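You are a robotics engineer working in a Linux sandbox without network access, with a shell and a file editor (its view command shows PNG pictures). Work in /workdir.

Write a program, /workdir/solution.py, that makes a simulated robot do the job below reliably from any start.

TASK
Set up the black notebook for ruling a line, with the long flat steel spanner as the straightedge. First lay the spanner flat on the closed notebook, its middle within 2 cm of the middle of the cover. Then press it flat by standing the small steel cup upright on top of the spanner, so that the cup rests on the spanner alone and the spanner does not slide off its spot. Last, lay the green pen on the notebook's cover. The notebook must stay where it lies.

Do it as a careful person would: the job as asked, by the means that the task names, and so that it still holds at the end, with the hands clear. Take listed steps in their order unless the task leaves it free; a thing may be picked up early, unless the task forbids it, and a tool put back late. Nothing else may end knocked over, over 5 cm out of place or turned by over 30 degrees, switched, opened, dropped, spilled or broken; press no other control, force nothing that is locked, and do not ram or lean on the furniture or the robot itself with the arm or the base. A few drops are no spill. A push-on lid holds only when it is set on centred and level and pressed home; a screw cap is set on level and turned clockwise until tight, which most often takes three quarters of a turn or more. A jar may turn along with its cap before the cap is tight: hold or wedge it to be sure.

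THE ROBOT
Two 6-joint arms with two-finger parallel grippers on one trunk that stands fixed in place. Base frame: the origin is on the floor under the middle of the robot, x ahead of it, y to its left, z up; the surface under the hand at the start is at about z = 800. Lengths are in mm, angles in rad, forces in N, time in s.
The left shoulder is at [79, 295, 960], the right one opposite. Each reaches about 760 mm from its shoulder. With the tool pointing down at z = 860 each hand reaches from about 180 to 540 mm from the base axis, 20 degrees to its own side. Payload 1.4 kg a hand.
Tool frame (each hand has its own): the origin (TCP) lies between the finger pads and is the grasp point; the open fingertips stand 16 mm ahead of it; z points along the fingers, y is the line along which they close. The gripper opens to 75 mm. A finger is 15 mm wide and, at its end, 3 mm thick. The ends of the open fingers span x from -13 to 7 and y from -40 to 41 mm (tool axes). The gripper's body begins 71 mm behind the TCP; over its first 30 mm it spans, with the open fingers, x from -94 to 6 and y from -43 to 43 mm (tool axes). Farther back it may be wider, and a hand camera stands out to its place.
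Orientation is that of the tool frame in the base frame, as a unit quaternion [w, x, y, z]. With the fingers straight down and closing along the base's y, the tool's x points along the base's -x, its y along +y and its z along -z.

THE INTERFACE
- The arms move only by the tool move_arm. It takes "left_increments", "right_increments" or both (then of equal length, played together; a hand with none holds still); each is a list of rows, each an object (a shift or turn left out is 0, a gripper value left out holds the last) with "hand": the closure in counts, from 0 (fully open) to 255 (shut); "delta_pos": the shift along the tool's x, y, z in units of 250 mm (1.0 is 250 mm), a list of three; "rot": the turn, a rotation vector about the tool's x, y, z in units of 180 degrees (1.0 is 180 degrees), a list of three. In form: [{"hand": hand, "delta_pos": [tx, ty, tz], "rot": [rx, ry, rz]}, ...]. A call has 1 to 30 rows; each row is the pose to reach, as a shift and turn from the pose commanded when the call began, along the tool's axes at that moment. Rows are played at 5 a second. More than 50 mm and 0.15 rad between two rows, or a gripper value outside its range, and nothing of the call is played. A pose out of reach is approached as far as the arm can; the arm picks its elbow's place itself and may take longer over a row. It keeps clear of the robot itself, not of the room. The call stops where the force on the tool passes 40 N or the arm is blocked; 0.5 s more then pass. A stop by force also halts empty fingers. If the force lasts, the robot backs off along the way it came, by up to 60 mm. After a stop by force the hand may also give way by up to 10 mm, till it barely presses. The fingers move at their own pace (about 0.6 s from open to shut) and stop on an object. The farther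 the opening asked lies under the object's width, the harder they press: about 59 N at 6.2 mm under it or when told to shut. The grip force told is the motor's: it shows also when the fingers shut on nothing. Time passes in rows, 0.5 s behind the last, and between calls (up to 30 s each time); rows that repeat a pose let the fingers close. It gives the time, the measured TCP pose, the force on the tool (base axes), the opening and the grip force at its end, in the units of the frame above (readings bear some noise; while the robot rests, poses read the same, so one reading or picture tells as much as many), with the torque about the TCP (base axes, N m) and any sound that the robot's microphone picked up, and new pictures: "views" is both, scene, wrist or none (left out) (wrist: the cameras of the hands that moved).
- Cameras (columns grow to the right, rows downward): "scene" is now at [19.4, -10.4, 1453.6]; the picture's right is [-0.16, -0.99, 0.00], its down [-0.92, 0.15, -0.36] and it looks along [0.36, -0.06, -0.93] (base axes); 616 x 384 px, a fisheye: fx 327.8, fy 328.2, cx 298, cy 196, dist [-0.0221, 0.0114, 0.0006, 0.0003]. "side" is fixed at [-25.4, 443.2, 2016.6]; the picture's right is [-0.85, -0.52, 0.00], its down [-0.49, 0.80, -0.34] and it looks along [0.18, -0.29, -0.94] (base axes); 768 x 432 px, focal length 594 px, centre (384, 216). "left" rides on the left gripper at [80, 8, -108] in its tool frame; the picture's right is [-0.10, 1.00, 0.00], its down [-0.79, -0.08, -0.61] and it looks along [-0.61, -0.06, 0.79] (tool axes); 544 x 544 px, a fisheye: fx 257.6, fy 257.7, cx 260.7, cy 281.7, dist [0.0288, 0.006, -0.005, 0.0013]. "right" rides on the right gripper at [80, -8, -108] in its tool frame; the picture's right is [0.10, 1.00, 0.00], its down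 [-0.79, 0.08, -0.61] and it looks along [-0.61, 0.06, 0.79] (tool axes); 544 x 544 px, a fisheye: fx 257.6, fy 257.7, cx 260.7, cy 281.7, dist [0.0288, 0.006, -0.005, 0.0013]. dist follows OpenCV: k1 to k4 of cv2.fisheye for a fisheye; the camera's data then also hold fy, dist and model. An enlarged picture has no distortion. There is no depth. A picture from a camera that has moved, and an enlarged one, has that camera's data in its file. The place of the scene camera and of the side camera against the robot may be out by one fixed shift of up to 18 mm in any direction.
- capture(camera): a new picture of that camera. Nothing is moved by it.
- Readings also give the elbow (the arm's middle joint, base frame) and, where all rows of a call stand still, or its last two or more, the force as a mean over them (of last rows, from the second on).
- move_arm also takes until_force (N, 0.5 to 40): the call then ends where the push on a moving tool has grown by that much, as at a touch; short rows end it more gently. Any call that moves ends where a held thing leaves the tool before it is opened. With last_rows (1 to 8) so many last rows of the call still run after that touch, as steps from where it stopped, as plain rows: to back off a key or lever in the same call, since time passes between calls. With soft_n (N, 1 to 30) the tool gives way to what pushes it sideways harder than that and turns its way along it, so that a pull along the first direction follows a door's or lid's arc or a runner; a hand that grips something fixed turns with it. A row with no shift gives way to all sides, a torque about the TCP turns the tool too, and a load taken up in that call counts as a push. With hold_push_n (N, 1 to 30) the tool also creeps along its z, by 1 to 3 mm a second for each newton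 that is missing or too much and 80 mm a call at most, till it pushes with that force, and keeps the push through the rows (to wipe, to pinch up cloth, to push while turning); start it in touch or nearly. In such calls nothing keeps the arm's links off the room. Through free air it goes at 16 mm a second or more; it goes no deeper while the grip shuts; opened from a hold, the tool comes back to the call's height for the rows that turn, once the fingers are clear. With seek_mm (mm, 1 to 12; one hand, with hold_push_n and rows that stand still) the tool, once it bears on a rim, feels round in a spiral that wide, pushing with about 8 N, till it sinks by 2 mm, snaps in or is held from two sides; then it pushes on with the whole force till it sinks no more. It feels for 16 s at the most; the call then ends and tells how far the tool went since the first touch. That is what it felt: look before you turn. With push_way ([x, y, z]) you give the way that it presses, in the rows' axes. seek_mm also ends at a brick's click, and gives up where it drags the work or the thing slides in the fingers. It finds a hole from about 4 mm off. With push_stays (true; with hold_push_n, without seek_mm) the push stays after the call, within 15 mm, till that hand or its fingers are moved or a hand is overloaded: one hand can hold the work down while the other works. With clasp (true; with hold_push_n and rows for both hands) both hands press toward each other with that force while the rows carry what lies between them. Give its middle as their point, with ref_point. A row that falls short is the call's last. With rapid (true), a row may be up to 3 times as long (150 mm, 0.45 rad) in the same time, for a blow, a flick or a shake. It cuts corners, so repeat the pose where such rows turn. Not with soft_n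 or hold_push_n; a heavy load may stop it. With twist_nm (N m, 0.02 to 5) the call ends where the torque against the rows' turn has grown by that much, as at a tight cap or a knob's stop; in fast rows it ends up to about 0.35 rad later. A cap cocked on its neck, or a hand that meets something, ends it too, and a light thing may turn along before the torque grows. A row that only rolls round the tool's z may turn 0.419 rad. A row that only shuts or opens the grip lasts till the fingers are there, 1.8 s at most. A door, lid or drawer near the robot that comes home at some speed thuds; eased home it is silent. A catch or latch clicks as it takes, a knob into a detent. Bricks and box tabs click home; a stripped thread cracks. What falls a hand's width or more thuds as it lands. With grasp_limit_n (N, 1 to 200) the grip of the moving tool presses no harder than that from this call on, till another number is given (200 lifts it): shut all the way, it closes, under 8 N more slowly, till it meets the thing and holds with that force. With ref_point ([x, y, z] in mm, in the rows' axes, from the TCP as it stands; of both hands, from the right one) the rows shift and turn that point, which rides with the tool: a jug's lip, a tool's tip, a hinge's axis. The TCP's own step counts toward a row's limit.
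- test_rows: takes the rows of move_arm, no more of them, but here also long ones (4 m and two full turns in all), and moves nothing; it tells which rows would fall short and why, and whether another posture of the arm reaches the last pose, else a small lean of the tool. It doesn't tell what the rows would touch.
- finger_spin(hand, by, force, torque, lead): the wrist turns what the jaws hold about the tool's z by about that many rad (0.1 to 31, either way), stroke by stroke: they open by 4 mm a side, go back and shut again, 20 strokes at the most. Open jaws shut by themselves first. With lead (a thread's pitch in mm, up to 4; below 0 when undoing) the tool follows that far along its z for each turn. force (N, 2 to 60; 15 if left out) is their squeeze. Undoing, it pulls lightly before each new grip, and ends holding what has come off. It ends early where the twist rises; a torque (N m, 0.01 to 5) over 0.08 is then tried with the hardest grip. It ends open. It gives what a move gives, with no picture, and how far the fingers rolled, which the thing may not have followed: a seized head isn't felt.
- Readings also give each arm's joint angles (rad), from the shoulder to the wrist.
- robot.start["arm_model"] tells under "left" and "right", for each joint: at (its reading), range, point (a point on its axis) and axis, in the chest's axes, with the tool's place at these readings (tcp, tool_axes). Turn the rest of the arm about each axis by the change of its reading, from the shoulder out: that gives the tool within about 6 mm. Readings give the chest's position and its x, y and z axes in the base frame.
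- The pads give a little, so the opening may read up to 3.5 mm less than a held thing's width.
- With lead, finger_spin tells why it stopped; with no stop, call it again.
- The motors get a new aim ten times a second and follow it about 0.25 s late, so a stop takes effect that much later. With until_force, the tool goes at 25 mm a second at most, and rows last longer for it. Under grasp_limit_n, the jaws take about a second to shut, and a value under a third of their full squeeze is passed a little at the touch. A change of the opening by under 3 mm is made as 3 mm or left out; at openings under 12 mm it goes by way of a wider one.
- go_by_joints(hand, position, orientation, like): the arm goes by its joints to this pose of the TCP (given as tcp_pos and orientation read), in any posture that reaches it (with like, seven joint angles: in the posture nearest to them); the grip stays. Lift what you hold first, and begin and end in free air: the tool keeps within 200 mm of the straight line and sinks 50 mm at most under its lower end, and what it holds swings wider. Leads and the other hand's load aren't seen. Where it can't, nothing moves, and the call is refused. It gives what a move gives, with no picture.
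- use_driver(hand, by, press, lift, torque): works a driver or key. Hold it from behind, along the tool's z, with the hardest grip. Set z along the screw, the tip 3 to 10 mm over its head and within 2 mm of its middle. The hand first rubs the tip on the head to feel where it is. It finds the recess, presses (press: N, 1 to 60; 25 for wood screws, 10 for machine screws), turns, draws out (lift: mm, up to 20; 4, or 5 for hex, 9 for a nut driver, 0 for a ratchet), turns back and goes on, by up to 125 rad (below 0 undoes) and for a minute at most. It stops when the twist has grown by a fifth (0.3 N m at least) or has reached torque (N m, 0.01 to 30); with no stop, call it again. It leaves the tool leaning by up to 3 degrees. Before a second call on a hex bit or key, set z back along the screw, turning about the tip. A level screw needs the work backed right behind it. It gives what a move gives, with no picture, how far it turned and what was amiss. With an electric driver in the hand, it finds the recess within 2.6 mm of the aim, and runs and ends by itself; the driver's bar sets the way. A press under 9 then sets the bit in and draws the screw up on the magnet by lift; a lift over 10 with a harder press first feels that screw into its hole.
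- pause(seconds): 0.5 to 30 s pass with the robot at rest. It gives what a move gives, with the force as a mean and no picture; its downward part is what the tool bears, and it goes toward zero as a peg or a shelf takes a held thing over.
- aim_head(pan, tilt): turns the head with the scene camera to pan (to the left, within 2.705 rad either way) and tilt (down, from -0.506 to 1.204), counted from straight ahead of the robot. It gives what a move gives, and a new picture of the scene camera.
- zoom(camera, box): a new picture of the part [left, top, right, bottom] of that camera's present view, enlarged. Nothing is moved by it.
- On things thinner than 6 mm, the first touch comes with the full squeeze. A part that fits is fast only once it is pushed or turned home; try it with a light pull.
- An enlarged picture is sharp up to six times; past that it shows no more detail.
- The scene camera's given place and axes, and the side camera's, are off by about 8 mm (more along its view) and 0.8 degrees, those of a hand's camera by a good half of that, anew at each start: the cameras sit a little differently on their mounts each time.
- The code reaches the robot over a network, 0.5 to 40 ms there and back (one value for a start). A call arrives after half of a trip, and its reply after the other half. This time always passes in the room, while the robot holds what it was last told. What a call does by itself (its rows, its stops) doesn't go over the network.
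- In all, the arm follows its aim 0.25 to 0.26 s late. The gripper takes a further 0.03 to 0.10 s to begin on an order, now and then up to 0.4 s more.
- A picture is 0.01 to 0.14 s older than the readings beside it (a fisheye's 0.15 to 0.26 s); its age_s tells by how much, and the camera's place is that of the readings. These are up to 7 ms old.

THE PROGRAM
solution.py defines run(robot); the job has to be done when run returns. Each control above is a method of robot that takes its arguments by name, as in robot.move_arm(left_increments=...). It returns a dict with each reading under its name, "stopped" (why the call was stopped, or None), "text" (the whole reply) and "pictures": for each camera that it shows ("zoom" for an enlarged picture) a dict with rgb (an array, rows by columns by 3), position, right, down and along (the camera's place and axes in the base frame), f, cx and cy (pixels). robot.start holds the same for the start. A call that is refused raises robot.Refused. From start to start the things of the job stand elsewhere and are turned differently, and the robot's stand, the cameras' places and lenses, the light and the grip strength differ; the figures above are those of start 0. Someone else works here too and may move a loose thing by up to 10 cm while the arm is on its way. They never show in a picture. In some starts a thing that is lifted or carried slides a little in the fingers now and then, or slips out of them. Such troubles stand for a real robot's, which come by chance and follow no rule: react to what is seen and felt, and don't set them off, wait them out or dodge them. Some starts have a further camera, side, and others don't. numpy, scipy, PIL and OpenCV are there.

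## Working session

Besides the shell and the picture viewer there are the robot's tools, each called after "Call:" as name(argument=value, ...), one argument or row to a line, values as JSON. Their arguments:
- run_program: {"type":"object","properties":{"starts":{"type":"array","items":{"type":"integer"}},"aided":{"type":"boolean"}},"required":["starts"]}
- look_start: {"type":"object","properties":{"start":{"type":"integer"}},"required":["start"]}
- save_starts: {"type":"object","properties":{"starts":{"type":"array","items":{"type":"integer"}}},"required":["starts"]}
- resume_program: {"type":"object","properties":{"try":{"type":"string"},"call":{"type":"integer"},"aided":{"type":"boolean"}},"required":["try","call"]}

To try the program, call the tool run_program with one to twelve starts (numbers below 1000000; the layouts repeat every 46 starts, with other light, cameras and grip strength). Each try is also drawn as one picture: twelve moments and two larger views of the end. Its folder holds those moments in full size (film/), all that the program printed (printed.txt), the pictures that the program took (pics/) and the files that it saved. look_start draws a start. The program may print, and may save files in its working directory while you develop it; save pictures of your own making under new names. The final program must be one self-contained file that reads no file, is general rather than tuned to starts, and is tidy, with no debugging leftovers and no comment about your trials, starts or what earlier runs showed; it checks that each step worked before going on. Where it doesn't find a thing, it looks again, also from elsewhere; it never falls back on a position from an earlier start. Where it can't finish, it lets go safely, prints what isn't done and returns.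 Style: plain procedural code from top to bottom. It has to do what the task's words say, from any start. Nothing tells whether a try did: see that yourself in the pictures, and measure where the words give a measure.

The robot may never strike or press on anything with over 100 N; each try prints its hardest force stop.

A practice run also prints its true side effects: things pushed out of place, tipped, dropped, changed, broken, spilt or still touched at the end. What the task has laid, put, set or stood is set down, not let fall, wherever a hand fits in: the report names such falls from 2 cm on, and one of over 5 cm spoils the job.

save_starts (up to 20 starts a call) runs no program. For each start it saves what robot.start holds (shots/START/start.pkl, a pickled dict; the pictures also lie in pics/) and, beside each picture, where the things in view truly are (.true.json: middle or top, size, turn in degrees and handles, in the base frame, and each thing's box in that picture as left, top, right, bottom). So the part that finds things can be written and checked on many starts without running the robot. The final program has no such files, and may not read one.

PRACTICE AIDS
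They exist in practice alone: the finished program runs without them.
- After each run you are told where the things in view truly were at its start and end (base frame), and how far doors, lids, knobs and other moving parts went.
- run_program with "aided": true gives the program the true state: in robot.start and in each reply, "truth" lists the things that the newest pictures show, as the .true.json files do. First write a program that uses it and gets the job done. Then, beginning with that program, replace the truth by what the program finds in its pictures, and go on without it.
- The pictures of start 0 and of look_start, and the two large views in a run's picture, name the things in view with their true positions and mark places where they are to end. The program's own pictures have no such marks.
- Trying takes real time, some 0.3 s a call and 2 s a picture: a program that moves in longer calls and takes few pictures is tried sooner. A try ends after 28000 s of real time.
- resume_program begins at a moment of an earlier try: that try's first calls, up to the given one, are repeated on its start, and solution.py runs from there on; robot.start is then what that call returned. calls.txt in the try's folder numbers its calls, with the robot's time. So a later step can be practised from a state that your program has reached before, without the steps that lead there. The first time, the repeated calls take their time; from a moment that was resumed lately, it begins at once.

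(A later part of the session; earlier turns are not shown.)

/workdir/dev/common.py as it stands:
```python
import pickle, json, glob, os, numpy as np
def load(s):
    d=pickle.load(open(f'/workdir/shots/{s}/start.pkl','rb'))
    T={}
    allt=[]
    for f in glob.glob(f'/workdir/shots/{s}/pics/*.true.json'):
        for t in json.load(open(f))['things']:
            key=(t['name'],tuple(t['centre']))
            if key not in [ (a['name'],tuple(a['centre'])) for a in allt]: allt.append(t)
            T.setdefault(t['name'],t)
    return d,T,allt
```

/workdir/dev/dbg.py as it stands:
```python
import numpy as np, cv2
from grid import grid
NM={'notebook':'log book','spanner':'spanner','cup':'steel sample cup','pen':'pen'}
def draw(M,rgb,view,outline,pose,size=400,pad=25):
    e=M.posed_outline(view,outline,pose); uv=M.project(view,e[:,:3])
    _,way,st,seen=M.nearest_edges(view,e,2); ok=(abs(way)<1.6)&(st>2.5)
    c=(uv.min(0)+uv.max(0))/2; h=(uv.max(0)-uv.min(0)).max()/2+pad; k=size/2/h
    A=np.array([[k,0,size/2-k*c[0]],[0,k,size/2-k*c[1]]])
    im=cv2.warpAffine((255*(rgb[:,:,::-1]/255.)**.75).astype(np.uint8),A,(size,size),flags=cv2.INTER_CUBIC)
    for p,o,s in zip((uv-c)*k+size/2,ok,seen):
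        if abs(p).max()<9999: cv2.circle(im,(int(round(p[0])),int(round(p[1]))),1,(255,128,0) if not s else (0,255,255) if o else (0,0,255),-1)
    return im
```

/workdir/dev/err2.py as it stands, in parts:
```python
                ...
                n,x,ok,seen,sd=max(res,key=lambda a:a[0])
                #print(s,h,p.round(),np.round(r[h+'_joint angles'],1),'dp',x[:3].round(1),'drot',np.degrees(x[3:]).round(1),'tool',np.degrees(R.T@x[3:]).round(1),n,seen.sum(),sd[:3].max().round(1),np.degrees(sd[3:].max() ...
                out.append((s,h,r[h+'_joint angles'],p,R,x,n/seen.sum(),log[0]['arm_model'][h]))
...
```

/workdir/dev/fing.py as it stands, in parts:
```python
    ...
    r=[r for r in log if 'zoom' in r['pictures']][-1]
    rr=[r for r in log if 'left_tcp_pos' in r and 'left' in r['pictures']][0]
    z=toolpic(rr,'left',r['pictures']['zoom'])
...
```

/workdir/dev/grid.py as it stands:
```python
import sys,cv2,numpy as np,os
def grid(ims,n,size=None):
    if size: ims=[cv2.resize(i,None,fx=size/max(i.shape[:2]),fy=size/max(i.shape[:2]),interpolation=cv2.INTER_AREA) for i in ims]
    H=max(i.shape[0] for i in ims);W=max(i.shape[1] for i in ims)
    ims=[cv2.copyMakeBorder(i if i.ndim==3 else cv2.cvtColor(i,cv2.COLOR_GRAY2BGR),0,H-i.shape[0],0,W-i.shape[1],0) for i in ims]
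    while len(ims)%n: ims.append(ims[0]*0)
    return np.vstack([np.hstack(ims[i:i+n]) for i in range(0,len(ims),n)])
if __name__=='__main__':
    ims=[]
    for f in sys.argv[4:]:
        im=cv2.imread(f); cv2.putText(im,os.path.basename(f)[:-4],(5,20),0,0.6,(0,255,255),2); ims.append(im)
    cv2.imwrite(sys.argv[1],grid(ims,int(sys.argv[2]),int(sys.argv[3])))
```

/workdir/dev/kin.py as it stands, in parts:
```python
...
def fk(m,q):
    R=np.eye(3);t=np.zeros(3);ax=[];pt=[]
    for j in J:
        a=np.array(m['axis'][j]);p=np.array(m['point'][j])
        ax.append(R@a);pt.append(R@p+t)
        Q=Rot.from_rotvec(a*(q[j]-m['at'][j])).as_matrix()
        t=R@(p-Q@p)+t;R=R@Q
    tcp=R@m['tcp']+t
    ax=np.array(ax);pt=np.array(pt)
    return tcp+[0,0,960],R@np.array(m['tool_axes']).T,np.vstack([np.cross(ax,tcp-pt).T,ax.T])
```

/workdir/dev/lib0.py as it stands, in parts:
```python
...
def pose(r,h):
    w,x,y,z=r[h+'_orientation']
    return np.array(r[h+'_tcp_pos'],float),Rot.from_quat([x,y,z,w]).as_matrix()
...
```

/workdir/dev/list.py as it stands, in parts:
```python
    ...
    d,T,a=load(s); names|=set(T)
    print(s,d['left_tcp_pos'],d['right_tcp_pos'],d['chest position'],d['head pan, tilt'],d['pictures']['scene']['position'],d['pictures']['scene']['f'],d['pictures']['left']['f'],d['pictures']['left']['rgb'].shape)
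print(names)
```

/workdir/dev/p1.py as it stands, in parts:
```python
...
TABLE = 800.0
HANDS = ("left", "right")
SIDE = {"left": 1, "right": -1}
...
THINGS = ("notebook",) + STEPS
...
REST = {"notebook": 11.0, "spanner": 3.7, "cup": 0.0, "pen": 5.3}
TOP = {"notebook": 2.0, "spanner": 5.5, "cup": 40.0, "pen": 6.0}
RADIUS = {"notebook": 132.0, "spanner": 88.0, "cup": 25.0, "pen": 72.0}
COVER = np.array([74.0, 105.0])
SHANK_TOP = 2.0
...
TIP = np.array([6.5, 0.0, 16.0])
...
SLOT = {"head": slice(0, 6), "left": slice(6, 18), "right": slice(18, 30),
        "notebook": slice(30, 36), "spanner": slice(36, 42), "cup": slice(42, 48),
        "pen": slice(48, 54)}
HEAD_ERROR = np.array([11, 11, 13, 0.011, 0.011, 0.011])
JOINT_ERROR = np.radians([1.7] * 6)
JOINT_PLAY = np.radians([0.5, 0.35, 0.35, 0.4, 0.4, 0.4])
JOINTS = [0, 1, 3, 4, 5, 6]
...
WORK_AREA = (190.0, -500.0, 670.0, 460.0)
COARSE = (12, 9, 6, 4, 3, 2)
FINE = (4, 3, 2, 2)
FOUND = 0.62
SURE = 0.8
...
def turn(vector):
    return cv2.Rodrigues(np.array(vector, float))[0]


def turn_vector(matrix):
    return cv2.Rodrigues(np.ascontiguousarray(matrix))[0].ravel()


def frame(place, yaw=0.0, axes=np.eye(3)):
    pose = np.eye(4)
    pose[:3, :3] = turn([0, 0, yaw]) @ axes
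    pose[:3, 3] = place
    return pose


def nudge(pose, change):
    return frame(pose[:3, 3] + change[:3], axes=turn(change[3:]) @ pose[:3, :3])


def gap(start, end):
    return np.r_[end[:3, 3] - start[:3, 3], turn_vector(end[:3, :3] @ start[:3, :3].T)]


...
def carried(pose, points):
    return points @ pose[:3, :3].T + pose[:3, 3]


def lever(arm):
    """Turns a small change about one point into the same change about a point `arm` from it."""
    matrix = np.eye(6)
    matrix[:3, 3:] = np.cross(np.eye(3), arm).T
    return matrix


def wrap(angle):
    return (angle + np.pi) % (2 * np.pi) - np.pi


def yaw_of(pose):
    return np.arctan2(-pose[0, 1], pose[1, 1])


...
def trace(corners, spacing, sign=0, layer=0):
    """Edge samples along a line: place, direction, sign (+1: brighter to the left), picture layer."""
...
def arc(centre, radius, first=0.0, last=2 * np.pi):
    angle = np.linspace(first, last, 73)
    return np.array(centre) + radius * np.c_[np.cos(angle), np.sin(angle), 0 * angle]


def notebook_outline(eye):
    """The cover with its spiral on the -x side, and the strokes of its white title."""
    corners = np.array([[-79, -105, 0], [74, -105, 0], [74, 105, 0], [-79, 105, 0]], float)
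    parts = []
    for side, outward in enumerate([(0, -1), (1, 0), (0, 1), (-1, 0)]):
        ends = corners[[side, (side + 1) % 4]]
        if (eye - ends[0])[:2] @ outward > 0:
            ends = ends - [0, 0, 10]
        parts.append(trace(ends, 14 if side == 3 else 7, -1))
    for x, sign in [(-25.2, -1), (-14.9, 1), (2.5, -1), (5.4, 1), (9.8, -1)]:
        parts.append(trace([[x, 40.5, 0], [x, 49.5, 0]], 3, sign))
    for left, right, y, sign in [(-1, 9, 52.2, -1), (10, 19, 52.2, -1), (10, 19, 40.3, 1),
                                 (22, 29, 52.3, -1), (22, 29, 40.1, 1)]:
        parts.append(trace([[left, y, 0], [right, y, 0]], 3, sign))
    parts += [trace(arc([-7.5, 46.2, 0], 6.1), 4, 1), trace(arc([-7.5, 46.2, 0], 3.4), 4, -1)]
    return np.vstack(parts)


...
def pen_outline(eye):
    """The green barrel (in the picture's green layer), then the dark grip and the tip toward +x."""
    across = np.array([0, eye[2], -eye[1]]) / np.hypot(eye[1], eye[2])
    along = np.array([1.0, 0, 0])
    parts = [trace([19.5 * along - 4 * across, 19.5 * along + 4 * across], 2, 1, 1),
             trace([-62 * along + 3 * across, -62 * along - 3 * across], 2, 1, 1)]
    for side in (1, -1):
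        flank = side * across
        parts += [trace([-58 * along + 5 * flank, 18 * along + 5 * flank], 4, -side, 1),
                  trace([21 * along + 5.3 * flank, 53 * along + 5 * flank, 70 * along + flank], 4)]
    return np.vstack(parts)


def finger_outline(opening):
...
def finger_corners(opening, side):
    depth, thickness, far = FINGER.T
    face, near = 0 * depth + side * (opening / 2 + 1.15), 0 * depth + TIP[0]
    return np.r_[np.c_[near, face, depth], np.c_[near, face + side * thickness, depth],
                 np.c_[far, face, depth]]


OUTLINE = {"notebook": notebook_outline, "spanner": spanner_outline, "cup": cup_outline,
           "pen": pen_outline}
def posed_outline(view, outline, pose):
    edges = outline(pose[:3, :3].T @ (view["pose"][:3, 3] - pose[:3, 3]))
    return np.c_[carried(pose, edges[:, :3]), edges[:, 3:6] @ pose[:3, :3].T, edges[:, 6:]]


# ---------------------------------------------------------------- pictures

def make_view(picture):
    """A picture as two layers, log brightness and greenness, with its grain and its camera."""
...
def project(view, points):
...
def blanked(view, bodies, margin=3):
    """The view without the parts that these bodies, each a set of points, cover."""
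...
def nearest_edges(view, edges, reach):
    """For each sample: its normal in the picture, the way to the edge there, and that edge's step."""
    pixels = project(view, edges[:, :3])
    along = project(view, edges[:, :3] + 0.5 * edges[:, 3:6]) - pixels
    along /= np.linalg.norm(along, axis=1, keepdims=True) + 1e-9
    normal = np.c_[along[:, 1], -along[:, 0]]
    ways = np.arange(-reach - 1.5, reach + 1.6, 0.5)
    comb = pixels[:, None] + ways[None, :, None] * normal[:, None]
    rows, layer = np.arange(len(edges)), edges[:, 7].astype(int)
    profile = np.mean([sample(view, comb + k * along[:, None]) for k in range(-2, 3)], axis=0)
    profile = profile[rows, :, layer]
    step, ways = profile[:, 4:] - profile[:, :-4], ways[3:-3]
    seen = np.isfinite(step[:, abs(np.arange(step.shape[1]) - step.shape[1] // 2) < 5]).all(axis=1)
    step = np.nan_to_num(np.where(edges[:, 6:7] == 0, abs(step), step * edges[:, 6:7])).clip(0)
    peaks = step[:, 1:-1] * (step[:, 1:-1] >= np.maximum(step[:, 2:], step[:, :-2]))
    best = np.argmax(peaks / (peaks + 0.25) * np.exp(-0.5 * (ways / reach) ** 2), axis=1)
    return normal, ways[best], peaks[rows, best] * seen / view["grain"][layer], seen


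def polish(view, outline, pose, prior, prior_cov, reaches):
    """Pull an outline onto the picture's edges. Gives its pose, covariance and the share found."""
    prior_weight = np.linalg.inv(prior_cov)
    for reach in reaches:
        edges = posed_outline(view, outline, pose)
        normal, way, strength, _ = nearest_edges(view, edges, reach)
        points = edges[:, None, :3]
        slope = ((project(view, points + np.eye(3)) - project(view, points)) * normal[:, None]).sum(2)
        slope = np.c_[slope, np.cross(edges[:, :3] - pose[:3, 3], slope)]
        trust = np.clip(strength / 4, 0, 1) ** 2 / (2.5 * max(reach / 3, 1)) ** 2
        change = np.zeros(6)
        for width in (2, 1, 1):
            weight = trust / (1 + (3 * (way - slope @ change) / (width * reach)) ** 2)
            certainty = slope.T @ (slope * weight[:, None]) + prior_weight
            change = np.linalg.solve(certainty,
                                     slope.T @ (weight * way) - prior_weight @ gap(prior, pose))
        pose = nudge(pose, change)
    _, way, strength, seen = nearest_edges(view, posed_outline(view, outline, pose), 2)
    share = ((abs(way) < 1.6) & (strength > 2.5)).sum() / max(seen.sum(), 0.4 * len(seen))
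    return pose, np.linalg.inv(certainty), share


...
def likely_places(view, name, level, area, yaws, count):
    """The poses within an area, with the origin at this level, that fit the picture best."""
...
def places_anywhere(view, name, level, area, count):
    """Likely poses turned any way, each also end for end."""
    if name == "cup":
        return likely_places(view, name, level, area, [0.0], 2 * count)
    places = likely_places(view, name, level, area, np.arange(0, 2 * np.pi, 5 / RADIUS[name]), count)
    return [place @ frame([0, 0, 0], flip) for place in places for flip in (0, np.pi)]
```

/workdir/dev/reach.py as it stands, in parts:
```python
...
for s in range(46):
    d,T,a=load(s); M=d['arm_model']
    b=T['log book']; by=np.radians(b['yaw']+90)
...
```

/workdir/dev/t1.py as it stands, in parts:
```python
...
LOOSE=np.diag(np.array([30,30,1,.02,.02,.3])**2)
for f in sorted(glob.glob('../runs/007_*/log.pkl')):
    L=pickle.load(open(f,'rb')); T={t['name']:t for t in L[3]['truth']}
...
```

View /workdir/dev/g.png

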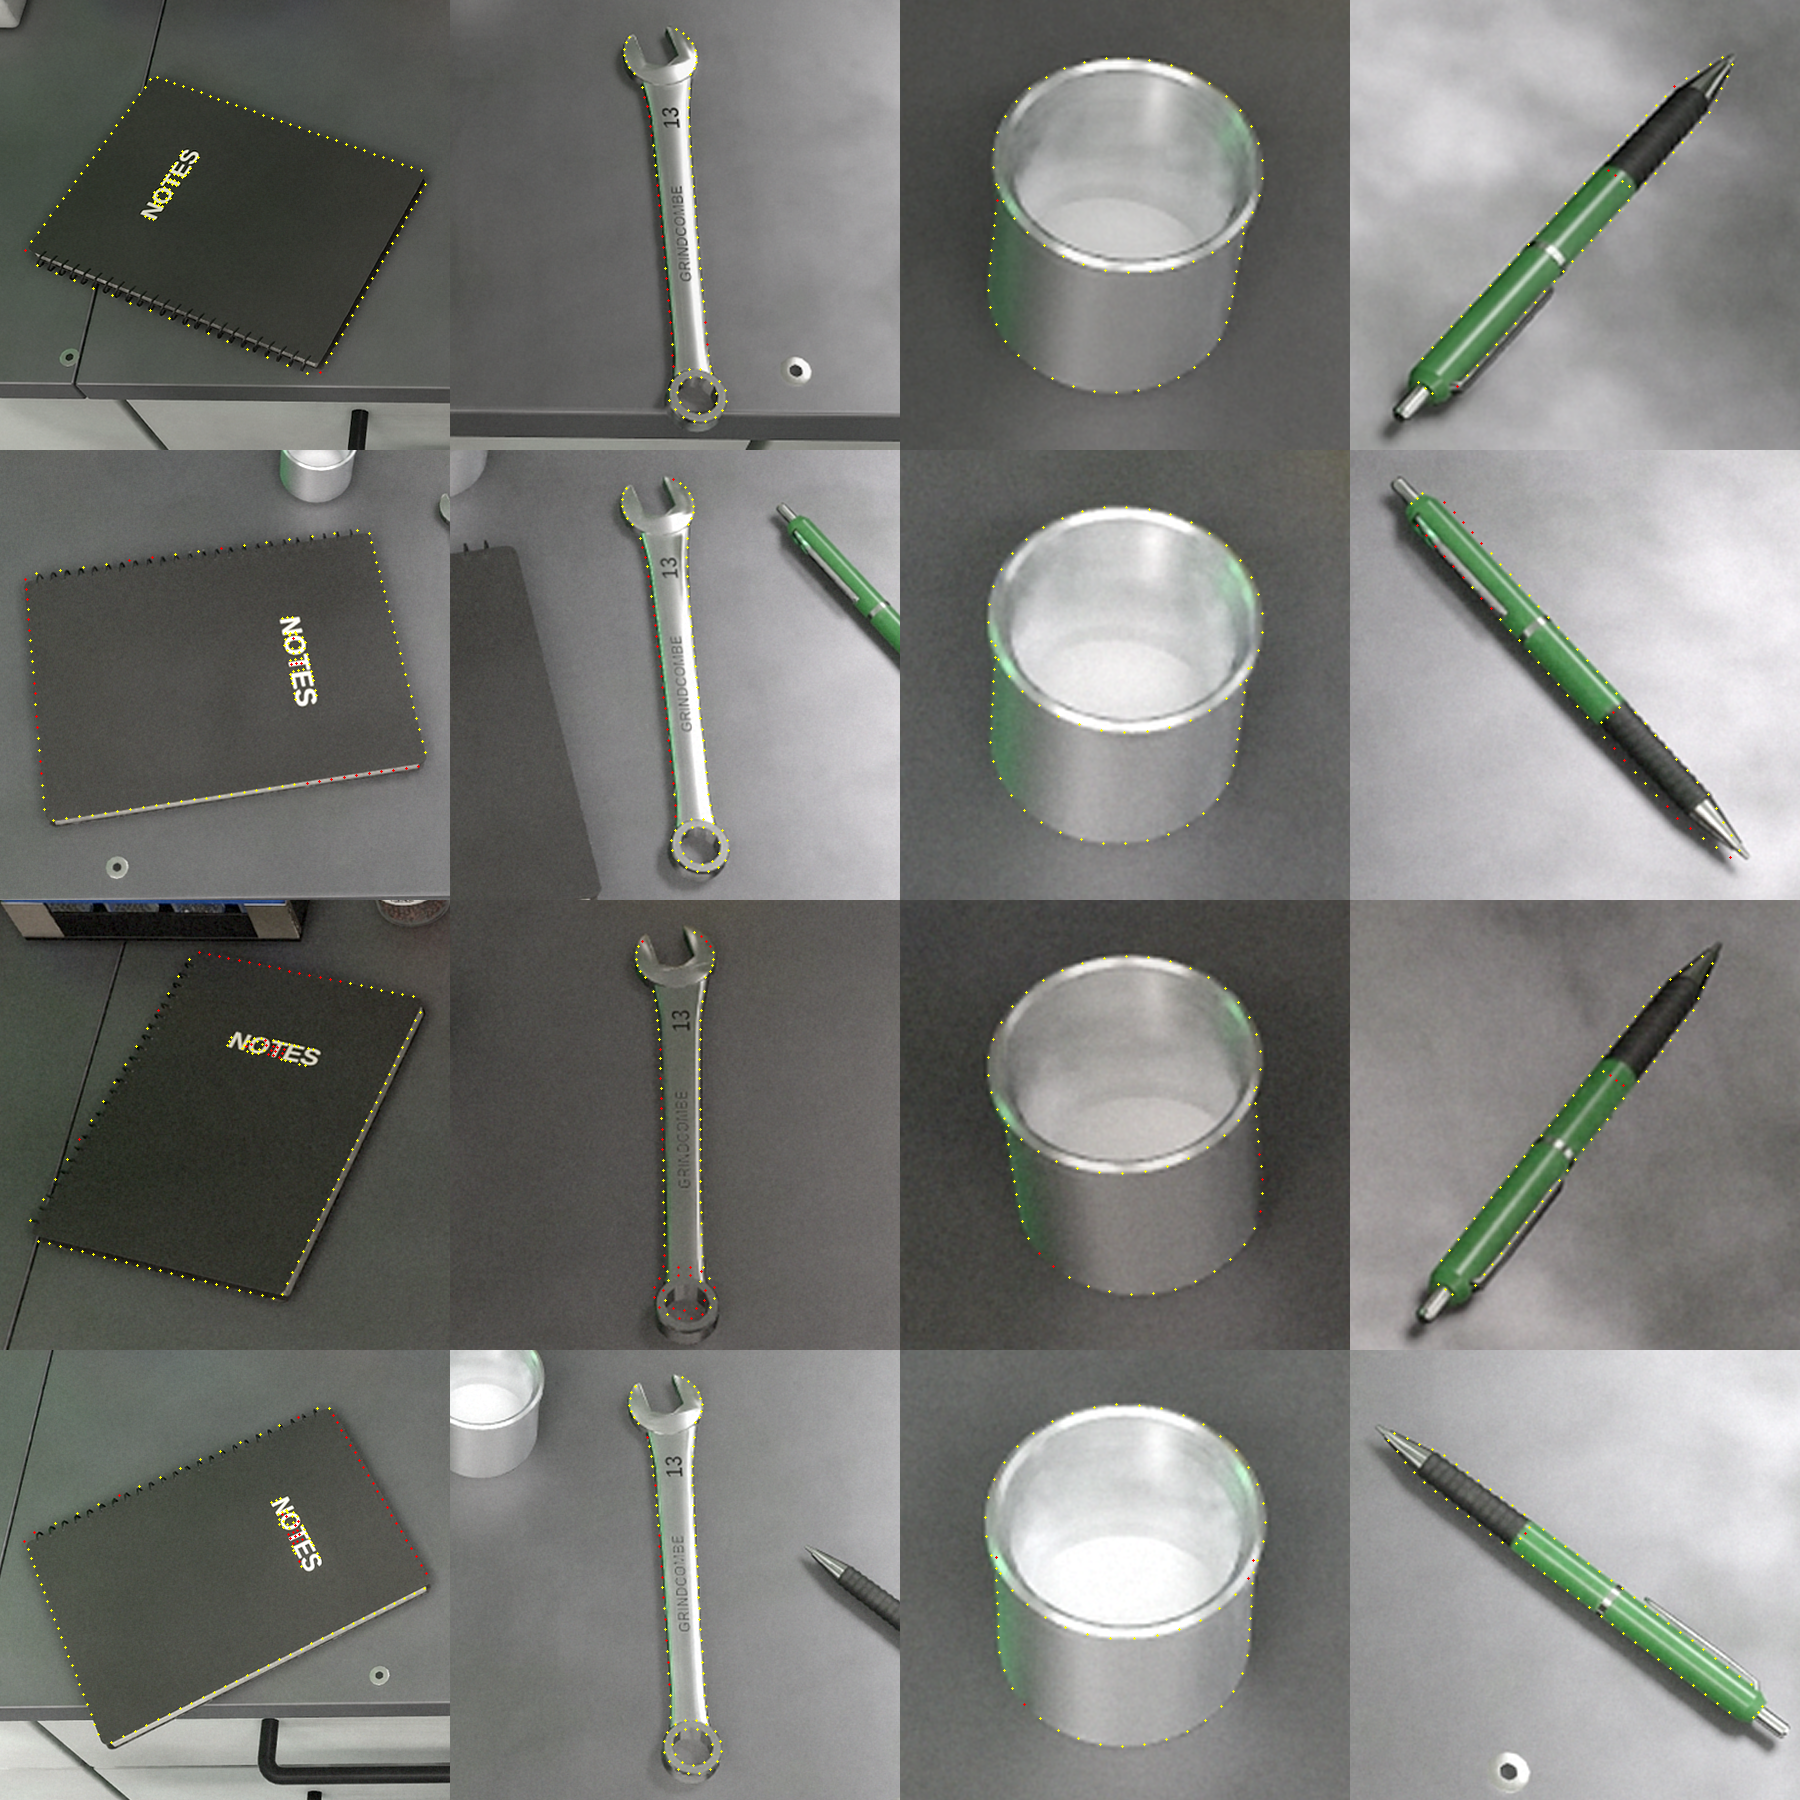

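```bash
cd /workdir/dev && python - <<'EOF'
s=open('p1.py').read()
s=s.replace('''        ends = corners[[side, (side + 1) % 4]]
        if (eye - ends[0])[:2] @ outward > 0:
            ends = ends - [0, 0, 10]
        parts.append(trace(ends, 14 if side == 3 else 7, -1))
''','''        ends = corners[[side, (side + 1) % 4]]
        spacing = 16 if side == 3 else 8
        if (eye - ends[0])[:2] @ outward > 0:
            parts += [trace(ends, 2 * spacing, -1), trace(ends - [0, 0, 10], 2 * spacing)]
        else:
            parts.append(trace(ends, spacing, -1))
''')
s=s.replace('''        parts += [trace([-58 * along + 5 * flank, 18 * along + 5 * flank], 4, -side, 1),
                  trace([21 * along + 5.3 * flank, 53 * along + 5 * flank, 70 * along + flank], 4)]''','''        parts += [trace([-58 * along + 5 * flank, 18 * along + 5 * flank], 5.5, -side, 1),
                  trace([21 * along + 5.2 * flank, 53 * along + 4.6 * flank, 70 * along + flank], 3)]''')
s=s.replace('''    profile = profile[rows, :, layer]
    step, ways = profile[:, 4:] - profile[:, :-4], ways[3:-3]
    seen = np.isfinite(step[:, abs(np.arange(step.shape[1]) - step.shape[1] // 2) < 5]).all(axis=1)
    step = np.nan_to_num(np.where(edges[:, 6:7] == 0, abs(step), step * edges[:, 6:7])).clip(0)
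    peaks = step[:, 1:-1] * (step[:, 1:-1] >= np.maximum(step[:, 2:], step[:, :-2]))
''','''    step, ways = profile[:, 4:] - profile[:, :-4], ways[3:-3]
    step = np.where(edges[:, 6:7] == 0, np.hypot(step[..., 0], 0.7 * step[..., 1]),
                    step[rows, :, layer] * edges[:, 6:7])
    seen = np.isfinite(step[:, 1:-1][:, abs(ways) <= 2]).all(axis=1)
    peaks = np.where(step[:, 1:-1] >= np.maximum(step[:, 2:], step[:, :-2]), step[:, 1:-1], 0).clip(0)
''')
s=s.replace('''    _, way, strength, seen = nearest_edges(view, posed_outline(view, outline, pose), 2)
    share = ((abs(way) < 1.6) & (strength > 2.5)).sum() / max(seen.sum(), 0.4 * len(seen))
''','''    _, _, strength, seen = nearest_edges(view, posed_outline(view, outline, pose), 2)
    share = np.clip((strength - 2) / 3, 0, 1).sum() / max(seen.sum(), 0.4 * len(seen))
''')
open('p1.py','w').write(s)
EOF
cat > p2.py <<'EOF'


# ---------------------------------------------------------------- the arms

def forward(model, angles):
    """The tool's pose at these joint angles, and how it changes with each of them."""
    chain, axes, points = np.eye(4), [], []
    for angle, joint in zip(angles, JOINTS):
        axis, point = np.array(model["axis"][joint]), np.array(model["point"][joint])
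        axes.append(chain[:3, :3] @ axis)
        points.append(carried(chain, point))
        swing = turn(axis * (angle - model["at"][joint]))
        chain = chain @ frame(point - swing @ point, axes=swing)
    tool = chain @ frame(model["tcp"], axes=turn(turn_vector(np.array(model["tool_axes"]).T)))
    slope = np.r_[np.cross(axes, tool[:3, 3] - points).T, np.transpose(axes)]
    return frame(model["chest"]) @ tool, slope


def bearing_from_base(model, pose):
    offset = pose[:3, 3] - model["chest"] - model["point"][0]
    return np.arctan2(offset[1], offset[0])


def motor_angles(world, hand, pose):
    """The joint readings at which the tool truly has this pose, and how far they are from a limit."""
    model = world["model"][hand]
    bearing = bearing_from_base(model, pose)
    angles = np.array([-SIDE[hand] * bearing, 0.4, 1.6, 0.8, 1.57,
                       SIDE[hand] * wrap(yaw_of(pose) - bearing)])
    scale = np.array([1, 1, 1, 200, 200, 200])
    for _ in range(20):
        tool, slope = forward(model, angles)
        miss, slope = gap(tool, pose) * scale, slope * scale[:, None]
        if abs(miss).max() < 0.5:
            break
        change = np.linalg.solve(slope.T @ slope + 100 * np.eye(6), slope.T @ miss)
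        angles = angles + change / max(1, abs(change).max() / 0.4)
    angles = angles - joint_errors(world, hand)
    low, high = np.array(model["range"])[JOINTS].T
    low[2] += 0.3
    return angles, np.minimum(angles - low, high - angles).min() if abs(miss).max() < 0.5 else -1.0


def joint_errors(world, hand):
    return world["error"][SLOT[hand]].reshape(2, 6).sum(axis=0)


def correction(world, hand, angles):
    """Takes the tool's pose as read at these joint readings to its true pose."""
    model = world["model"][hand]
    return (forward(model, angles + joint_errors(world, hand))[0]
            @ np.linalg.inv(forward(model, angles)[0]))


def read_angles(world, hand):
    return np.array(world["reading"][hand + "_joint angles"])[JOINTS]


def read_pose(world, hand):
    w, x, y, z = world["reading"][hand + "_orientation"]
    sine = np.linalg.norm([x, y, z])
    axes = turn(2 * np.arctan2(sine, w) * np.array([x, y, z]) / sine)
    return frame(world["reading"][hand + "_tcp_pos"], axes=axes)


def tool_pose(world, hand):
    return correction(world, hand, read_angles(world, hand)) @ read_pose(world, hand)


def opening_of(world, hand):
    return world["reading"][hand + "_gripper_width"]


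# ---------------------------------------------------------------- the filter

def restart(world, part, spread):
    """Drop what the filter knows of one part of its state."""
    world["error"][part] = 0
    world["cov"][part, :] = 0
    world["cov"][:, part] = 0
    world["cov"][part, part] = np.diag(np.square(spread))


def camera_link(world, view, pose):
    """How each error in the state displaces a thing at this pose, as the view shows it."""
    link = np.zeros((6, len(world["error"])))
    camera = view["camera"]
    if camera == "head":
        link[:, SLOT[camera]] = -lever(pose[:3, 3] - view["pose"][:3, 3])
    else:
        tool, slope = forward(world["model"][camera], read_angles(world, camera))
        link[:, SLOT[camera]] = -np.tile(lever(pose[:3, 3] - tool[:3, 3]) @ slope, 2)
    return link


def placed_view(world, view):
    """The view with its camera where the filter now takes it to be."""
    camera = view["camera"]
    if camera == "head":
        return dict(view, pose=nudge(view["pose"], world["error"][SLOT[camera]]))
    return dict(view, pose=tool_pose(world, camera) @ world["mount"][camera])


def seen_from(world, name, other):
    return np.linalg.inv(world["pose"][other]) @ world["pose"][name]


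def resting(world, name, pose):
    """The pose put level on whatever is under it, and the spread of such a guess."""
    level, play = TABLE, np.array([0.7, 0.01, 0.01])
    if name != "notebook" and "notebook" in world["pose"]:
        place = np.linalg.solve(world["pose"]["notebook"], pose[:, 3])
        beyond = (abs(place[:2]) - COVER).max()
        if beyond < 0:
            level += REST["notebook"]
            level += REST["spanner"] + SHANK_TOP if name == "cup" else 0
        if beyond < 0.7 * RADIUS[name]:
            play = np.array([2.5, 0.1, 0.1] if name == "cup" else [2.0, 0.04, 0.04])
    yaw = 0.0 if name == "cup" else yaw_of(pose)
    return frame([*pose[:2, 3], level + REST[name]], yaw), np.r_[30, 30, play, 0.3]


def expect(world, name, pose):
    world["pose"][name], spread = resting(world, name, pose)
    restart(world, SLOT[name], spread)


def body_points(name, pose):
    """Points that span a thing."""
    if name == "cup":
        return carried(pose, np.r_[arc([0, 0, 0], 23)[::4], arc([0, 0, 40], 24)[::4]])
    half = {"notebook": (80, 105), "spanner": (87, 11), "pen": (71, 6)}[name]
    x, y = (np.linspace(-size, size, 2 + int(size / 5)) for size in half)
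    return carried(pose, np.stack(np.meshgrid(x, y, [-REST[name], TOP[name]]), -1).reshape(-1, 3))


def uncovered(world, view, name):
    """The view without the things that hide this one."""
    view = placed_view(world, view)
    bodies = [body_points(other, world["pose"][other]) for other in THINGS[THINGS.index(name) + 1:]
              if other in world["done"]]
    if view["camera"] in world["held"]:
        held, grip = world["held"][view["camera"]]
        bodies.append(body_points(held, tool_pose(world, view["camera"]) @ grip))
    return blanked(view, bodies)


def best_fit(world, view, name, seeds):
    """The best of the fits that begin at these poses, each also tried nearer and farther."""
    fits = []
    for seed in seeds:
        centre, spread = resting(world, name, seed)
        ray = seed[:3, 3] - view["pose"][:3, 3]
        centre[:2, 3] += ray[:2] * (centre[2, 3] - seed[2, 3]) / ray[2]
        link = camera_link(world, view, centre)
        cov = link @ world["cov"] @ link.T + np.diag(spread ** 2)
        depth = np.sqrt(cov[2, 2]) * ray / ray[2]
        for start in [centre] + [frame(k * depth) @ centre for k in (-1.2, 1.2) if depth[2] > 5]:
            fits.append((*polish(view, OUTLINE[name], start, centre, cov, COARSE), centre))
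    return max(fits, key=lambda fit: fit[2])


def take_in(world, view, name, fit):
    """Bring a fit into the filter. A thing that is not where it was is entered anew."""
    pose, fit_cov, _, centre = fit
    link = camera_link(world, view, pose)
    link[:, SLOT[name]] = np.eye(6)
    change = gap(world["pose"][name], pose) if name in world["pose"] else np.full(6, 1e3)
    if change @ np.linalg.solve(link @ world["cov"] @ link.T + fit_cov, change) > 25:
        expect(world, name, centre)
    known, cov = world["pose"][name], link @ world["cov"] @ link.T
    pose, fit_cov, _ = polish(view, OUTLINE[name], pose, known, cov, FINE)
    gain = world["cov"] @ link.T @ np.linalg.inv(cov)
    world["error"] += gain @ gap(known, pose)
    world["cov"] -= gain @ (cov - fit_cov) @ gain.T
    for thing in world["pose"]:
        world["pose"][thing] = nudge(world["pose"][thing], world["error"][SLOT[thing]])
        world["error"][SLOT[thing]] = 0


def around(pose, reach):
    return np.r_[pose[:2, 3] - reach, pose[:2, 3] + reach]


def sight(world, view, name, reach):
    """Find a thing in a view, up to `reach` from where it is thought to be. True if it is there."""
    view, guess = uncovered(world, view, name), world["pose"][name]
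    fit = best_fit(world, view, name, [guess])
    if fit[2] < SURE:
        yaws = yaw_of(guess) + (np.zeros(1) if name == "cup" else np.linspace(-0.2, 0.2, 9))
        seeds = likely_places(view, name, guess[2, 3], around(guess, 45), yaws, 3)
        fit = max(fit, best_fit(world, view, name, seeds), key=lambda fit: fit[2])
    if fit[2] < SURE and reach > 45:
        seeds = places_anywhere(view, name, guess[2, 3], around(guess, reach), 3)
        fit = max(fit, best_fit(world, view, name, seeds), key=lambda fit: fit[2])
    if fit[2] >= FOUND:
        take_in(world, view, name, fit)
    return fit[2] >= FOUND


def find_mount(world, hand, picture):
    """Fit the fingers' outline to learn how the camera truly sits on the hand."""
    view = make_view(picture)
    view["pose"] = np.linalg.inv(read_pose(world, hand)) @ view["pose"]
    edges = finger_outline(opening_of(world, hand))
    root = lever(-view["pose"][:3, 3]) * [3.5, 3.5, 3.5, 0.006, 0.006, 0.006]
    starts = np.random.default_rng(0).normal(size=(16, 6)) @ root.T
    fingers, _, share = max((polish(view, lambda eye: edges, nudge(np.eye(4), start), np.eye(4),
                                    root @ root.T, COARSE[1:]) for start in starts),
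                            key=lambda fit: fit[2])
    if share > world["mount_share"].get(hand, -1):
        world["mount"][hand] = np.linalg.inv(fingers) @ view["pose"]
        world["mount_share"][hand] = share


def hand_view(world, hand, picture):
    """A hand camera's picture in tool axes, without the gripper and the lens's rim."""
    view = dict(make_view(picture), pose=world["mount"][hand], camera=hand)
    rows, columns = np.indices(view["layers"].shape[:2])
    view["layers"][np.hypot(columns - view["centre"][0], rows - view["centre"][1]) > 280] = np.nan
    view["layers"][rows > project(view, np.array([TIP[0], 0, -55]))[1]] = np.nan
    return blanked(view, [finger_corners(opening_of(world, hand), side) for side in (1, -1)])


def new_world(start):
    world = {"reading": start, "error": np.zeros(54), "cov": np.eye(54), "pose": {}, "held": {},
             "done": [], "mount": {}, "mount_share": {},
             "model": {hand: dict(start["arm_model"][hand], chest=np.array(start["chest position"]))
                       for hand in HANDS}}
    restart(world, SLOT["head"], HEAD_ERROR)
    for hand in HANDS:
        restart(world, SLOT[hand], np.r_[JOINT_ERROR, JOINT_PLAY])
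        find_mount(world, hand, start["pictures"][hand])
    return world
EOF
cat p1.py p2.py > main.py
cat > t3.py <<'EOF'
import pickle,glob,time,sys
import main as M
from main import *
from dbg import *
np.set_printoptions(suppress=True,linewidth=200,precision=1)
def err(w,n,T):
    c=np.array(T[NM[n]]['centre'],float); p=w['pose'][n]
    q=carried(p,np.array({'notebook':[-3.5,0,-4.5],'cup':[0,0,20.],'spanner':[0,1.3,0],'pen':[0,0,0]}[n]))
    return (q-c), 0 if n=='cup' else np.degrees(wrap(yaw_of(p)-np.radians(T[NM[n]]['yaw'])))
last=[None]
_t=M.take_in
def take(w,v,n,f):
    last[0]=(v,f); _t(w,v,n,f)
M.take_in=take
ims=[]
for f in sorted(glob.glob('../runs/007_*/log.pkl')):
    L=pickle.load(open(f,'rb')); T={t['name']:t for t in L[3]['truth']}
    t0=time.time(); w=new_world(L[0]); out=f.split('/')[2][9:]+' m %.2f %.2f'%tuple(w['mount_share'].values())
    wide=dict(make_view(L[4]['pictures']['zoom']),camera='head')
    for n in ('cup','notebook','spanner','pen'):
        v=placed_view(w,wide)
        seeds=places_anywhere(v,n,TABLE+REST[n],WORK_AREA,3)
        expect(w,n,seeds[0])
        ok=sight(w,dict(make_view(L[5+THINGS.index(n)]['pictures']['zoom']),camera='head'),n,50)
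        out+=' | %s %s %.2f'%(n[:3],'' if ok else 'MISS',last[0][1][2])
    for (i,h,n) in [(9,'left','notebook'),(10,'left','cup'),(12,'right','pen'),(13,'right','spanner')]:
        w['reading']=L[i]; sl=SLOT[h]; restart(w,slice(sl.start+6,sl.stop),JOINT_PLAY)
        v=hand_view(w,h,L[i]['pictures'][h]); last[0]=None
        ok=sight(w,v,n,130)
        out+=' || %s %s'%(n[:3],'%.2f'%last[0][1][2] if ok else 'MISS')
        if not ok or last[0][1][2]<.8: ims.append(draw(M,L[i]['pictures'][h]['rgb'],uncovered(w,v,n),OUTLINE[n],w['pose'][n]))
    print(out,round(time.time()-t0,1)); print('     ',*['%s %.1f'%err(w,n,T) for n in THINGS])
if ims: cv2.imwrite('g.png',grid(ims[:16],4))
EOF
python t1.py; python t3.py
```

```text
12 [0.02 0.02] | not #0 1.00/0.64 z 0.86/0.54 | spa #0 1.00/0.86 z 0.96/0.63 | cup #0 1.00/0.59 z 0.98/0.45 | pen #0 0.97/0.84 z 0.97/0.79  1.6
17 [0.02 0.01] | not #0 0.93/0.63 z 0.91/0.64 | spa #0 0.98/0.81 z 0.93/0.57 | cup #0 1.00/0.78 z 1.00/0.40 | pen #0 0.91/0.79 z 0.83/0.72  1.6
2 [0.03 0.02] | not #0 0.94/0.59 z 0.86/0.54 | spa #0 0.98/0.85 z 0.97/0.63 | cup #0 1.00/0.74 z 0.97/0.33 | pen #0 0.93/0.78 z 0.91/0.81  1.5
21 [0.03 0.03] | not #-1 0.00/0.79 z 0.00/0.74 | spa #5 0.93/0.96 z 0.78/0.80 | cup #2 0.45/1.00 z 0.23/0.95 | pen #0 1.00/0.96 z 0.93/0.85  1.5
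25 [0.02 0.01] | not #0 0.99/0.65 z 0.92/0.56 | spa #0 1.00/0.96 z 0.99/0.66 | cup #0 1.00/0.73 z 0.96/0.45 | pen #0 1.00/0.75 z 1.00/0.76  1.5
28 [0.03 0.02] | not #0 0.84/0.51 z 0.69/0.37 | spa #0 0.99/0.82 z 0.94/0.63 | cup #0 1.00/0.57 z 0.89/0.42 | pen #0 1.00/0.78 z 0.93/0.74  1.5
32 [0.03 0.02] | not #0 0.98/0.63 z 0.83/0.54 | spa #0 0.99/0.87 z 0.97/0.62 | cup #0 1.00/0.62 z 0.98/0.35 | pen #0 0.98/0.70 z 1.00/0.80  1.5
35 [0.02 0.02] | not #0 0.86/0.51 z 0.81/0.56 | spa #0 0.98/0.89 z 0.94/0.64 | cup #0 1.00/0.80 z 0.95/0.25 | pen #0 0.99/0.79 z 0.99/0.80  1.6
39 [0.01 0.01] | not #0 0.98/0.62 z 0.97/0.60 | spa #0 1.00/0.95 z 0.92/0.72 | cup #0 1.00/0.62 z 0.92/0.40 | pen #0 1.00/0.79 z 0.92/0.76  1.7
44 [0.02 0.02] | not #0 0.95/0.60 z 0.87/0.51 | spa #0 1.00/0.90 z 0.90/0.64 | cup #0 1.00/0.59 z 0.88/0.39 | pen #0 0.96/0.87 z 0.99/0.82  1.6
5 [0.02 0.01] | not #0 0.96/0.61 z 0.93/0.62 | spa #0 0.97/0.94 z 0.98/0.65 | cup #0 1.00/0.66 z 0.94/0.32 | pen #0 1.00/0.80 z 1.00/0.75  1.6
8 [0.02 0.02] | not #0 0.97/0.62 z 0.98/0.63 | spa #0 0.99/0.92 z 0.94/0.68 | cup #0 1.00/0.78 z 0.99/0.43 | pen #0 0.94/0.80 z 0.78/0.81  1.7
12 m 0.94 0.98 | cup  0.98 | not  0.86 | spa  0.94 | pen  0.96 || not 0.97 || cup 0.81 || pen 0.90 || spa 0.96 1.7
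      [3.7 5.7 0.5] -0.1 [ 0.8  6.3 -0.4] -1.0 [1.7 4.5 0.1] 0.0 [1.1 5.3 0.3] -0.5
17 m 0.77 0.88 | cup  1.00 | not  0.92 | spa  0.96 | pen  0.84 || not 0.90 || cup 0.99 || pen 0.84 || spa 0.92 1.7
      [3.3 3.5 0.5] 0.5 [ 6.7  4.9 -0.3] -0.1 [ 6.   5.1 -0. ] 0.0 [7.7 4.6 0.2] 0.6
2 m 0.90 1.00 | cup  0.97 | not  0.85 | spa  0.98 | pen  0.93 || not 0.96 || cup 0.99 || pen 0.99 || spa 0.98 1.6
      [7.1 5.4 0.6] 0.1 [ 8.3  6.2 -0.2] -0.1 [ 7.2  6.  -0. ] 0.0 [9.5 5.  0.2] 0.9
21 m 0.91 0.67 | cup  0.93 | not  0.77 | spa  0.89 | pen  0.92 || not 0.69 || cup 1.00 || pen 0.87 || spa 0.99 2.2
      [-2.3  9.   0.5] 0.7 [-2.1  7.4 -0.3] -0.1 [-2.   7.4  0. ] 0.0 [-0.1  7.2  0.2] 0.4
25 m 0.85 1.00 | cup  0.98 | not  0.93 | spa  0.97 | pen  1.00 || not 0.98 || cup 1.00 || pen 0.96 || spa 0.98 1.6
      [ 7.4 -1.4  0.4] -0.1 [ 3.5 -2.  -0.3] -1.0 [ 4.2 -3.1  0.1] 0.0 [-0.2 -5.5  0.2] 0.3
28 m 0.94 0.97 | cup  0.91 | not  0.66 | spa  0.94 | pen  0.99 || not 0.90 || cup 0.68 || pen 0.97 || spa 1.00 1.9
      [-0.2 -3.1  0.5] 0.1 [-2.4 -3.  -0.3] -0.7 [-1.2 -4.   0. ] 0.0 [-2.3 -4.5  0.2] -0.1
32 m 0.85 0.92 | cup  0.98 | not  0.83 | spa  0.96 | pen  1.00 || not 0.82 || cup 0.90 || pen 0.97 || spa 0.98 1.7
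      [-1.6  4.1  0.5] 0.2 [-1.2  4.1 -0.3] -0.4 [-1.6  3.5  0.1] 0.0 [-1.8  1.3  0.2] 0.0
35 m 0.89 0.86 | cup  0.95 | not  0.80 | spa  0.93 | pen  1.00 || not 0.82 || cup 0.97 || pen 0.95 || spa 0.92 1.6
      [5.5 0.3 0.5] 0.2 [ 6.9  1.  -0.3] -0.2 [6.7 0.6 0.1] 0.0 [6.3 1.4 0.3] 0.0
39 m 0.79 0.97 | cup  0.92 | not  0.97 | spa  0.89 | pen  0.99 || not 0.95 || cup 1.00 || pen 0.99 || spa 0.99 1.6
      [-4.7  1.   0.4] 0.4 [-4.   1.7 -0.3] -0.4 [-3.5  1.1  0.1] 0.0 [-4.5 -1.5  0.3] -0.2
44 m 0.76 1.00 | cup  0.88 | not  0.87 | spa  0.90 | pen  0.99 || not 0.92 || cup MISS || pen 1.00 || spa 0.98 1.7
      [3.4 2.7 0.4] -0.4 [ 1.   3.7 -0.2] -0.7 [1.5 2.4 0. ] 0.0 [1.9 0.9 0.2] 0.4
5 m 0.97 0.86 | cup  0.96 | not  0.89 | spa  0.98 | pen  1.00 || not 0.76 || cup 0.83 || pen 1.00 || spa 0.95 2.0
      [-9.8 -0.2  0.4] 0.5 [-6.2  0.8 -0.4] 0.2 [-7.1  1.1  0.1] 0.0 [-3.4 -1.7  0.2] 0.7
8 m 0.98 0.24 | cup  0.99 | not  0.98 | spa  0.89 | pen  0.88 || not 0.95 || cup 0.86 || pen 1.00 || spa 0.98 1.7
      [ 5.9 -3.   0.5] -0.7 [ 3.6 -2.  -0.3] -1.0 [ 3.6 -3.3  0. ] 0.0 [ 1.7 -2.1  0.2] -1.9
```

View /workdir/dev/g.png

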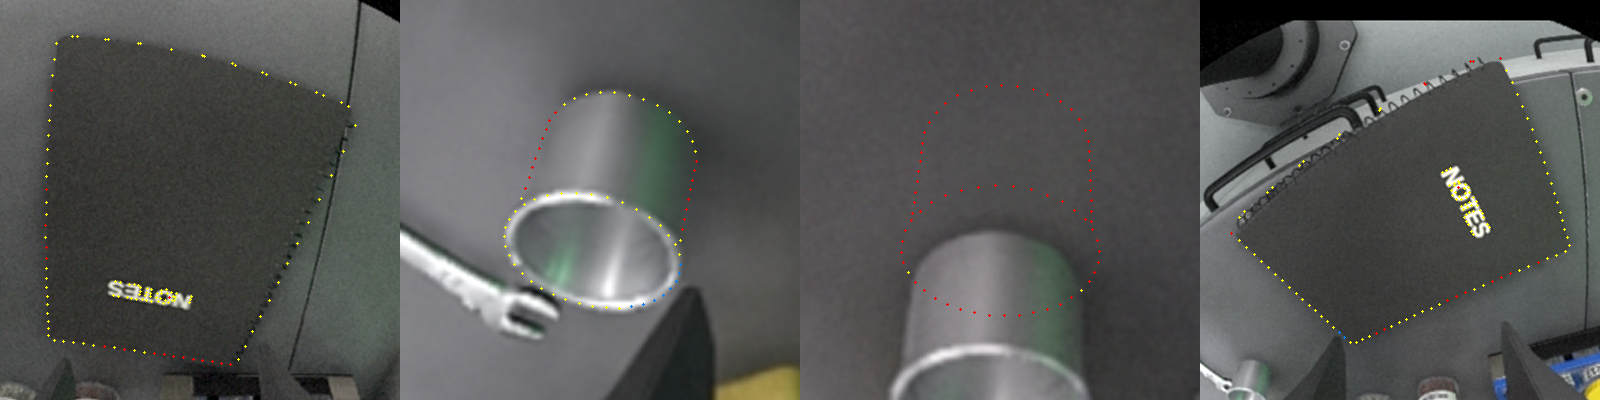

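```bash
cd /workdir/dev && python grid.py g2.png 3 500 $(ls ../runs/007_start44/pics/*left.png | tail -1) $(ls ../runs/007_start28/pics/*left.png | tail -1) ../runs/007_start8/pics/000_right.png
```

```text
(no output)
```

View /workdir/dev/g2.png

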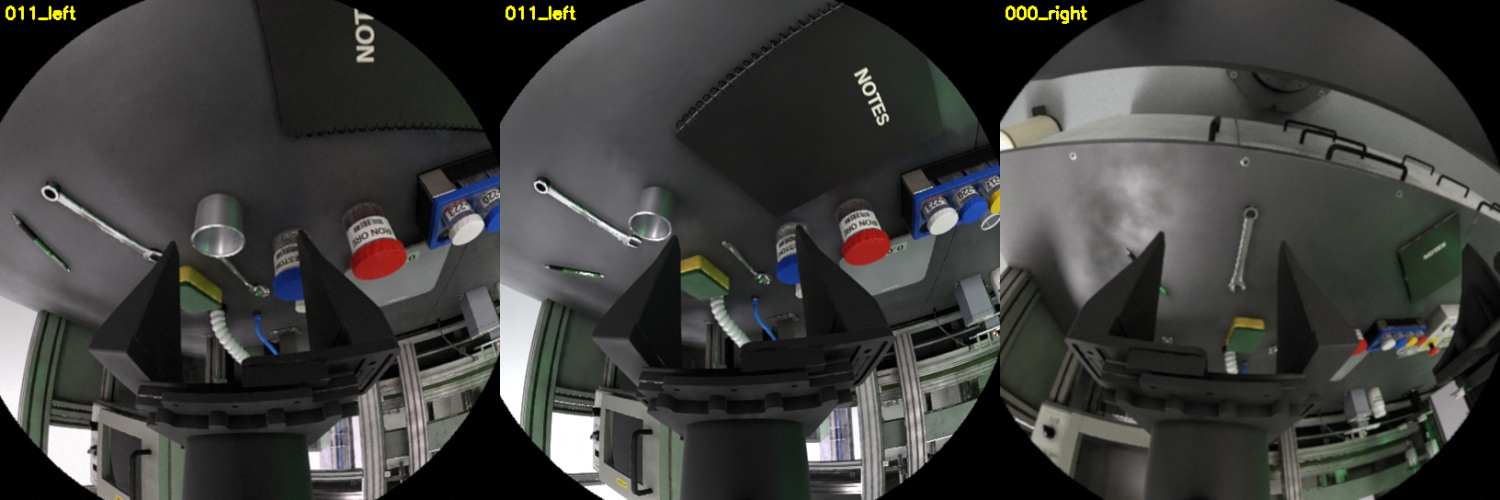

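```bash
cd /workdir/dev && cat > t4.py <<'EOF'
import pickle,glob,time,sys
import main as M
from main import *
from dbg import *
from common import load
np.set_printoptions(suppress=True,linewidth=200,precision=1)
L=pickle.load(open('../runs/007_start44/log.pkl','rb')); T={t['name']:t for t in L[3]['truth']}
w=new_world(L[0]); w['reading']=L[10]; print(L[10]['left_joint angles'],L[10]['stopped'],L[10]['text'][:300])
v=placed_view(w,hand_view(w,'left',L[10]['pictures']['left']))
c=frame([570,-17,800])
for lv in (760,770,780,790,800,810,820,830):
    s=likely_places(v,'cup',lv,around(c,100),[0],1)[0]
    f=polish(v,cup_outline,s,s,np.diag(np.array([30,30,20,.1,.1,.1])**2),COARSE); print(lv,s[:3,3],gap(c,f[0])*[1,1,1,57,57,57],round(f[2],2))
R=[]
for s in range(60):
    d,T,a=load(s)
    for h in HANDS:
        w={'reading':d,'mount':{},'mount_share':{}}; find_mount(w,h,d['pictures'][h])
        nom=np.linalg.inv(read_pose(w,h))@make_view(d['pictures'][h])['pose']
        R.append(np.r_[s,w['mount_share'][h]*100,gap(nom,w['mount'][h])*[1,1,1,57,57,57]])
R=np.array(R); print(R[np.argsort(R[:,1])[:10]]); print(R.std(0),R.mean(0),abs(R).max(0))
EOF
python t4.py
```

```text
[0.539, 1.136, 0.0, 0.316, 1.229, 1.576, 0.03] None time: 11.6
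left_tcp_pos: [542.9, 10.4, 925.2]
left_orientation: [0.22, 0.245, 0.942, -0.062]
left_wrist_force: [-5.0, 2.3, 0.2]
left_wrist_torque: [-0.05, -0.04, -0.02]
left_gripper_width: 75.1
left_finger_force: 0.1
left_joint angles: [0.539, 1.136, 0.0, 0.316, 1.229, 1.576, 0.03]
left_elbow: [283.
760 [622. -69. 760.] [ 47.1 -47.4 -34.1  -0.2   0.7   0. ] 0.31
770 [614. -61. 770.] [ 39.  -40.3 -23.2  -0.6  -0.1   0.1] 0.34
780 [606. -55. 780.] [ 31.2 -32.6  -7.5  -3.1  -4.5  -0. ] 0.39
790 [ 668. -105.  790.] [ 114.8 -101.8  -19.7    3.6    1.7   -0. ] 0.53
800 [652. -93. 800.] [ 96.  -87.2  -8.4   3.4   2.4  -0. ] 0.38
810 [638. -79. 810.] [ 46.7 -42.7  23.5   0.5   0.1   0. ] 0.45
820 [622. -63. 820.] [ 19.2 -22.8  39.7  -3.3  -6.4   0. ] 1.0
830 [606. -51. 830.] [ 19.  -22.7  39.8  -3.3  -6.5   0. ] 1.0
[[ 8.  23.9 -2.   3.3 -0.3 -0.1 -0.1 -0. ]
 [ 1.  51.9  2.7 -5.5 -0.9  0.1  0.   0.1]
 [52.  62.2 -2.9  6.6 -1.  -0.1 -0.1 -0.1]
 [29.  63.3  7.9  4.3 -2.   0.1  0.1 -0.1]
 [19.  66.1  2.  -1.8 -4.3  0.1 -0.   0. ]
 [21.  67.1  8.9  3.3 -0.6  0.1  0.1 -0.1]
 [44.  75.8 -1.2  1.9  2.4 -0.1  0.  -0. ]
 [17.  76.7  0.3  1.8  1.9 -0.1  0.   0. ]
 [ 0.  76.9 -5.6  3.8  1.1 -0.1 -0.1 -0. ]
 [38.  77.   5.   0.8 -5.2  0.1  0.  -0. ]]
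[17.3 10.1  3.5  2.8  3.3  0.1  0.1  0.1] [29.5 87.9 -0.2  0.9 -0.6 -0.  -0.  -0. ] [ 59.  100.    8.9   6.7   8.7   0.2   0.1   0.1]
```

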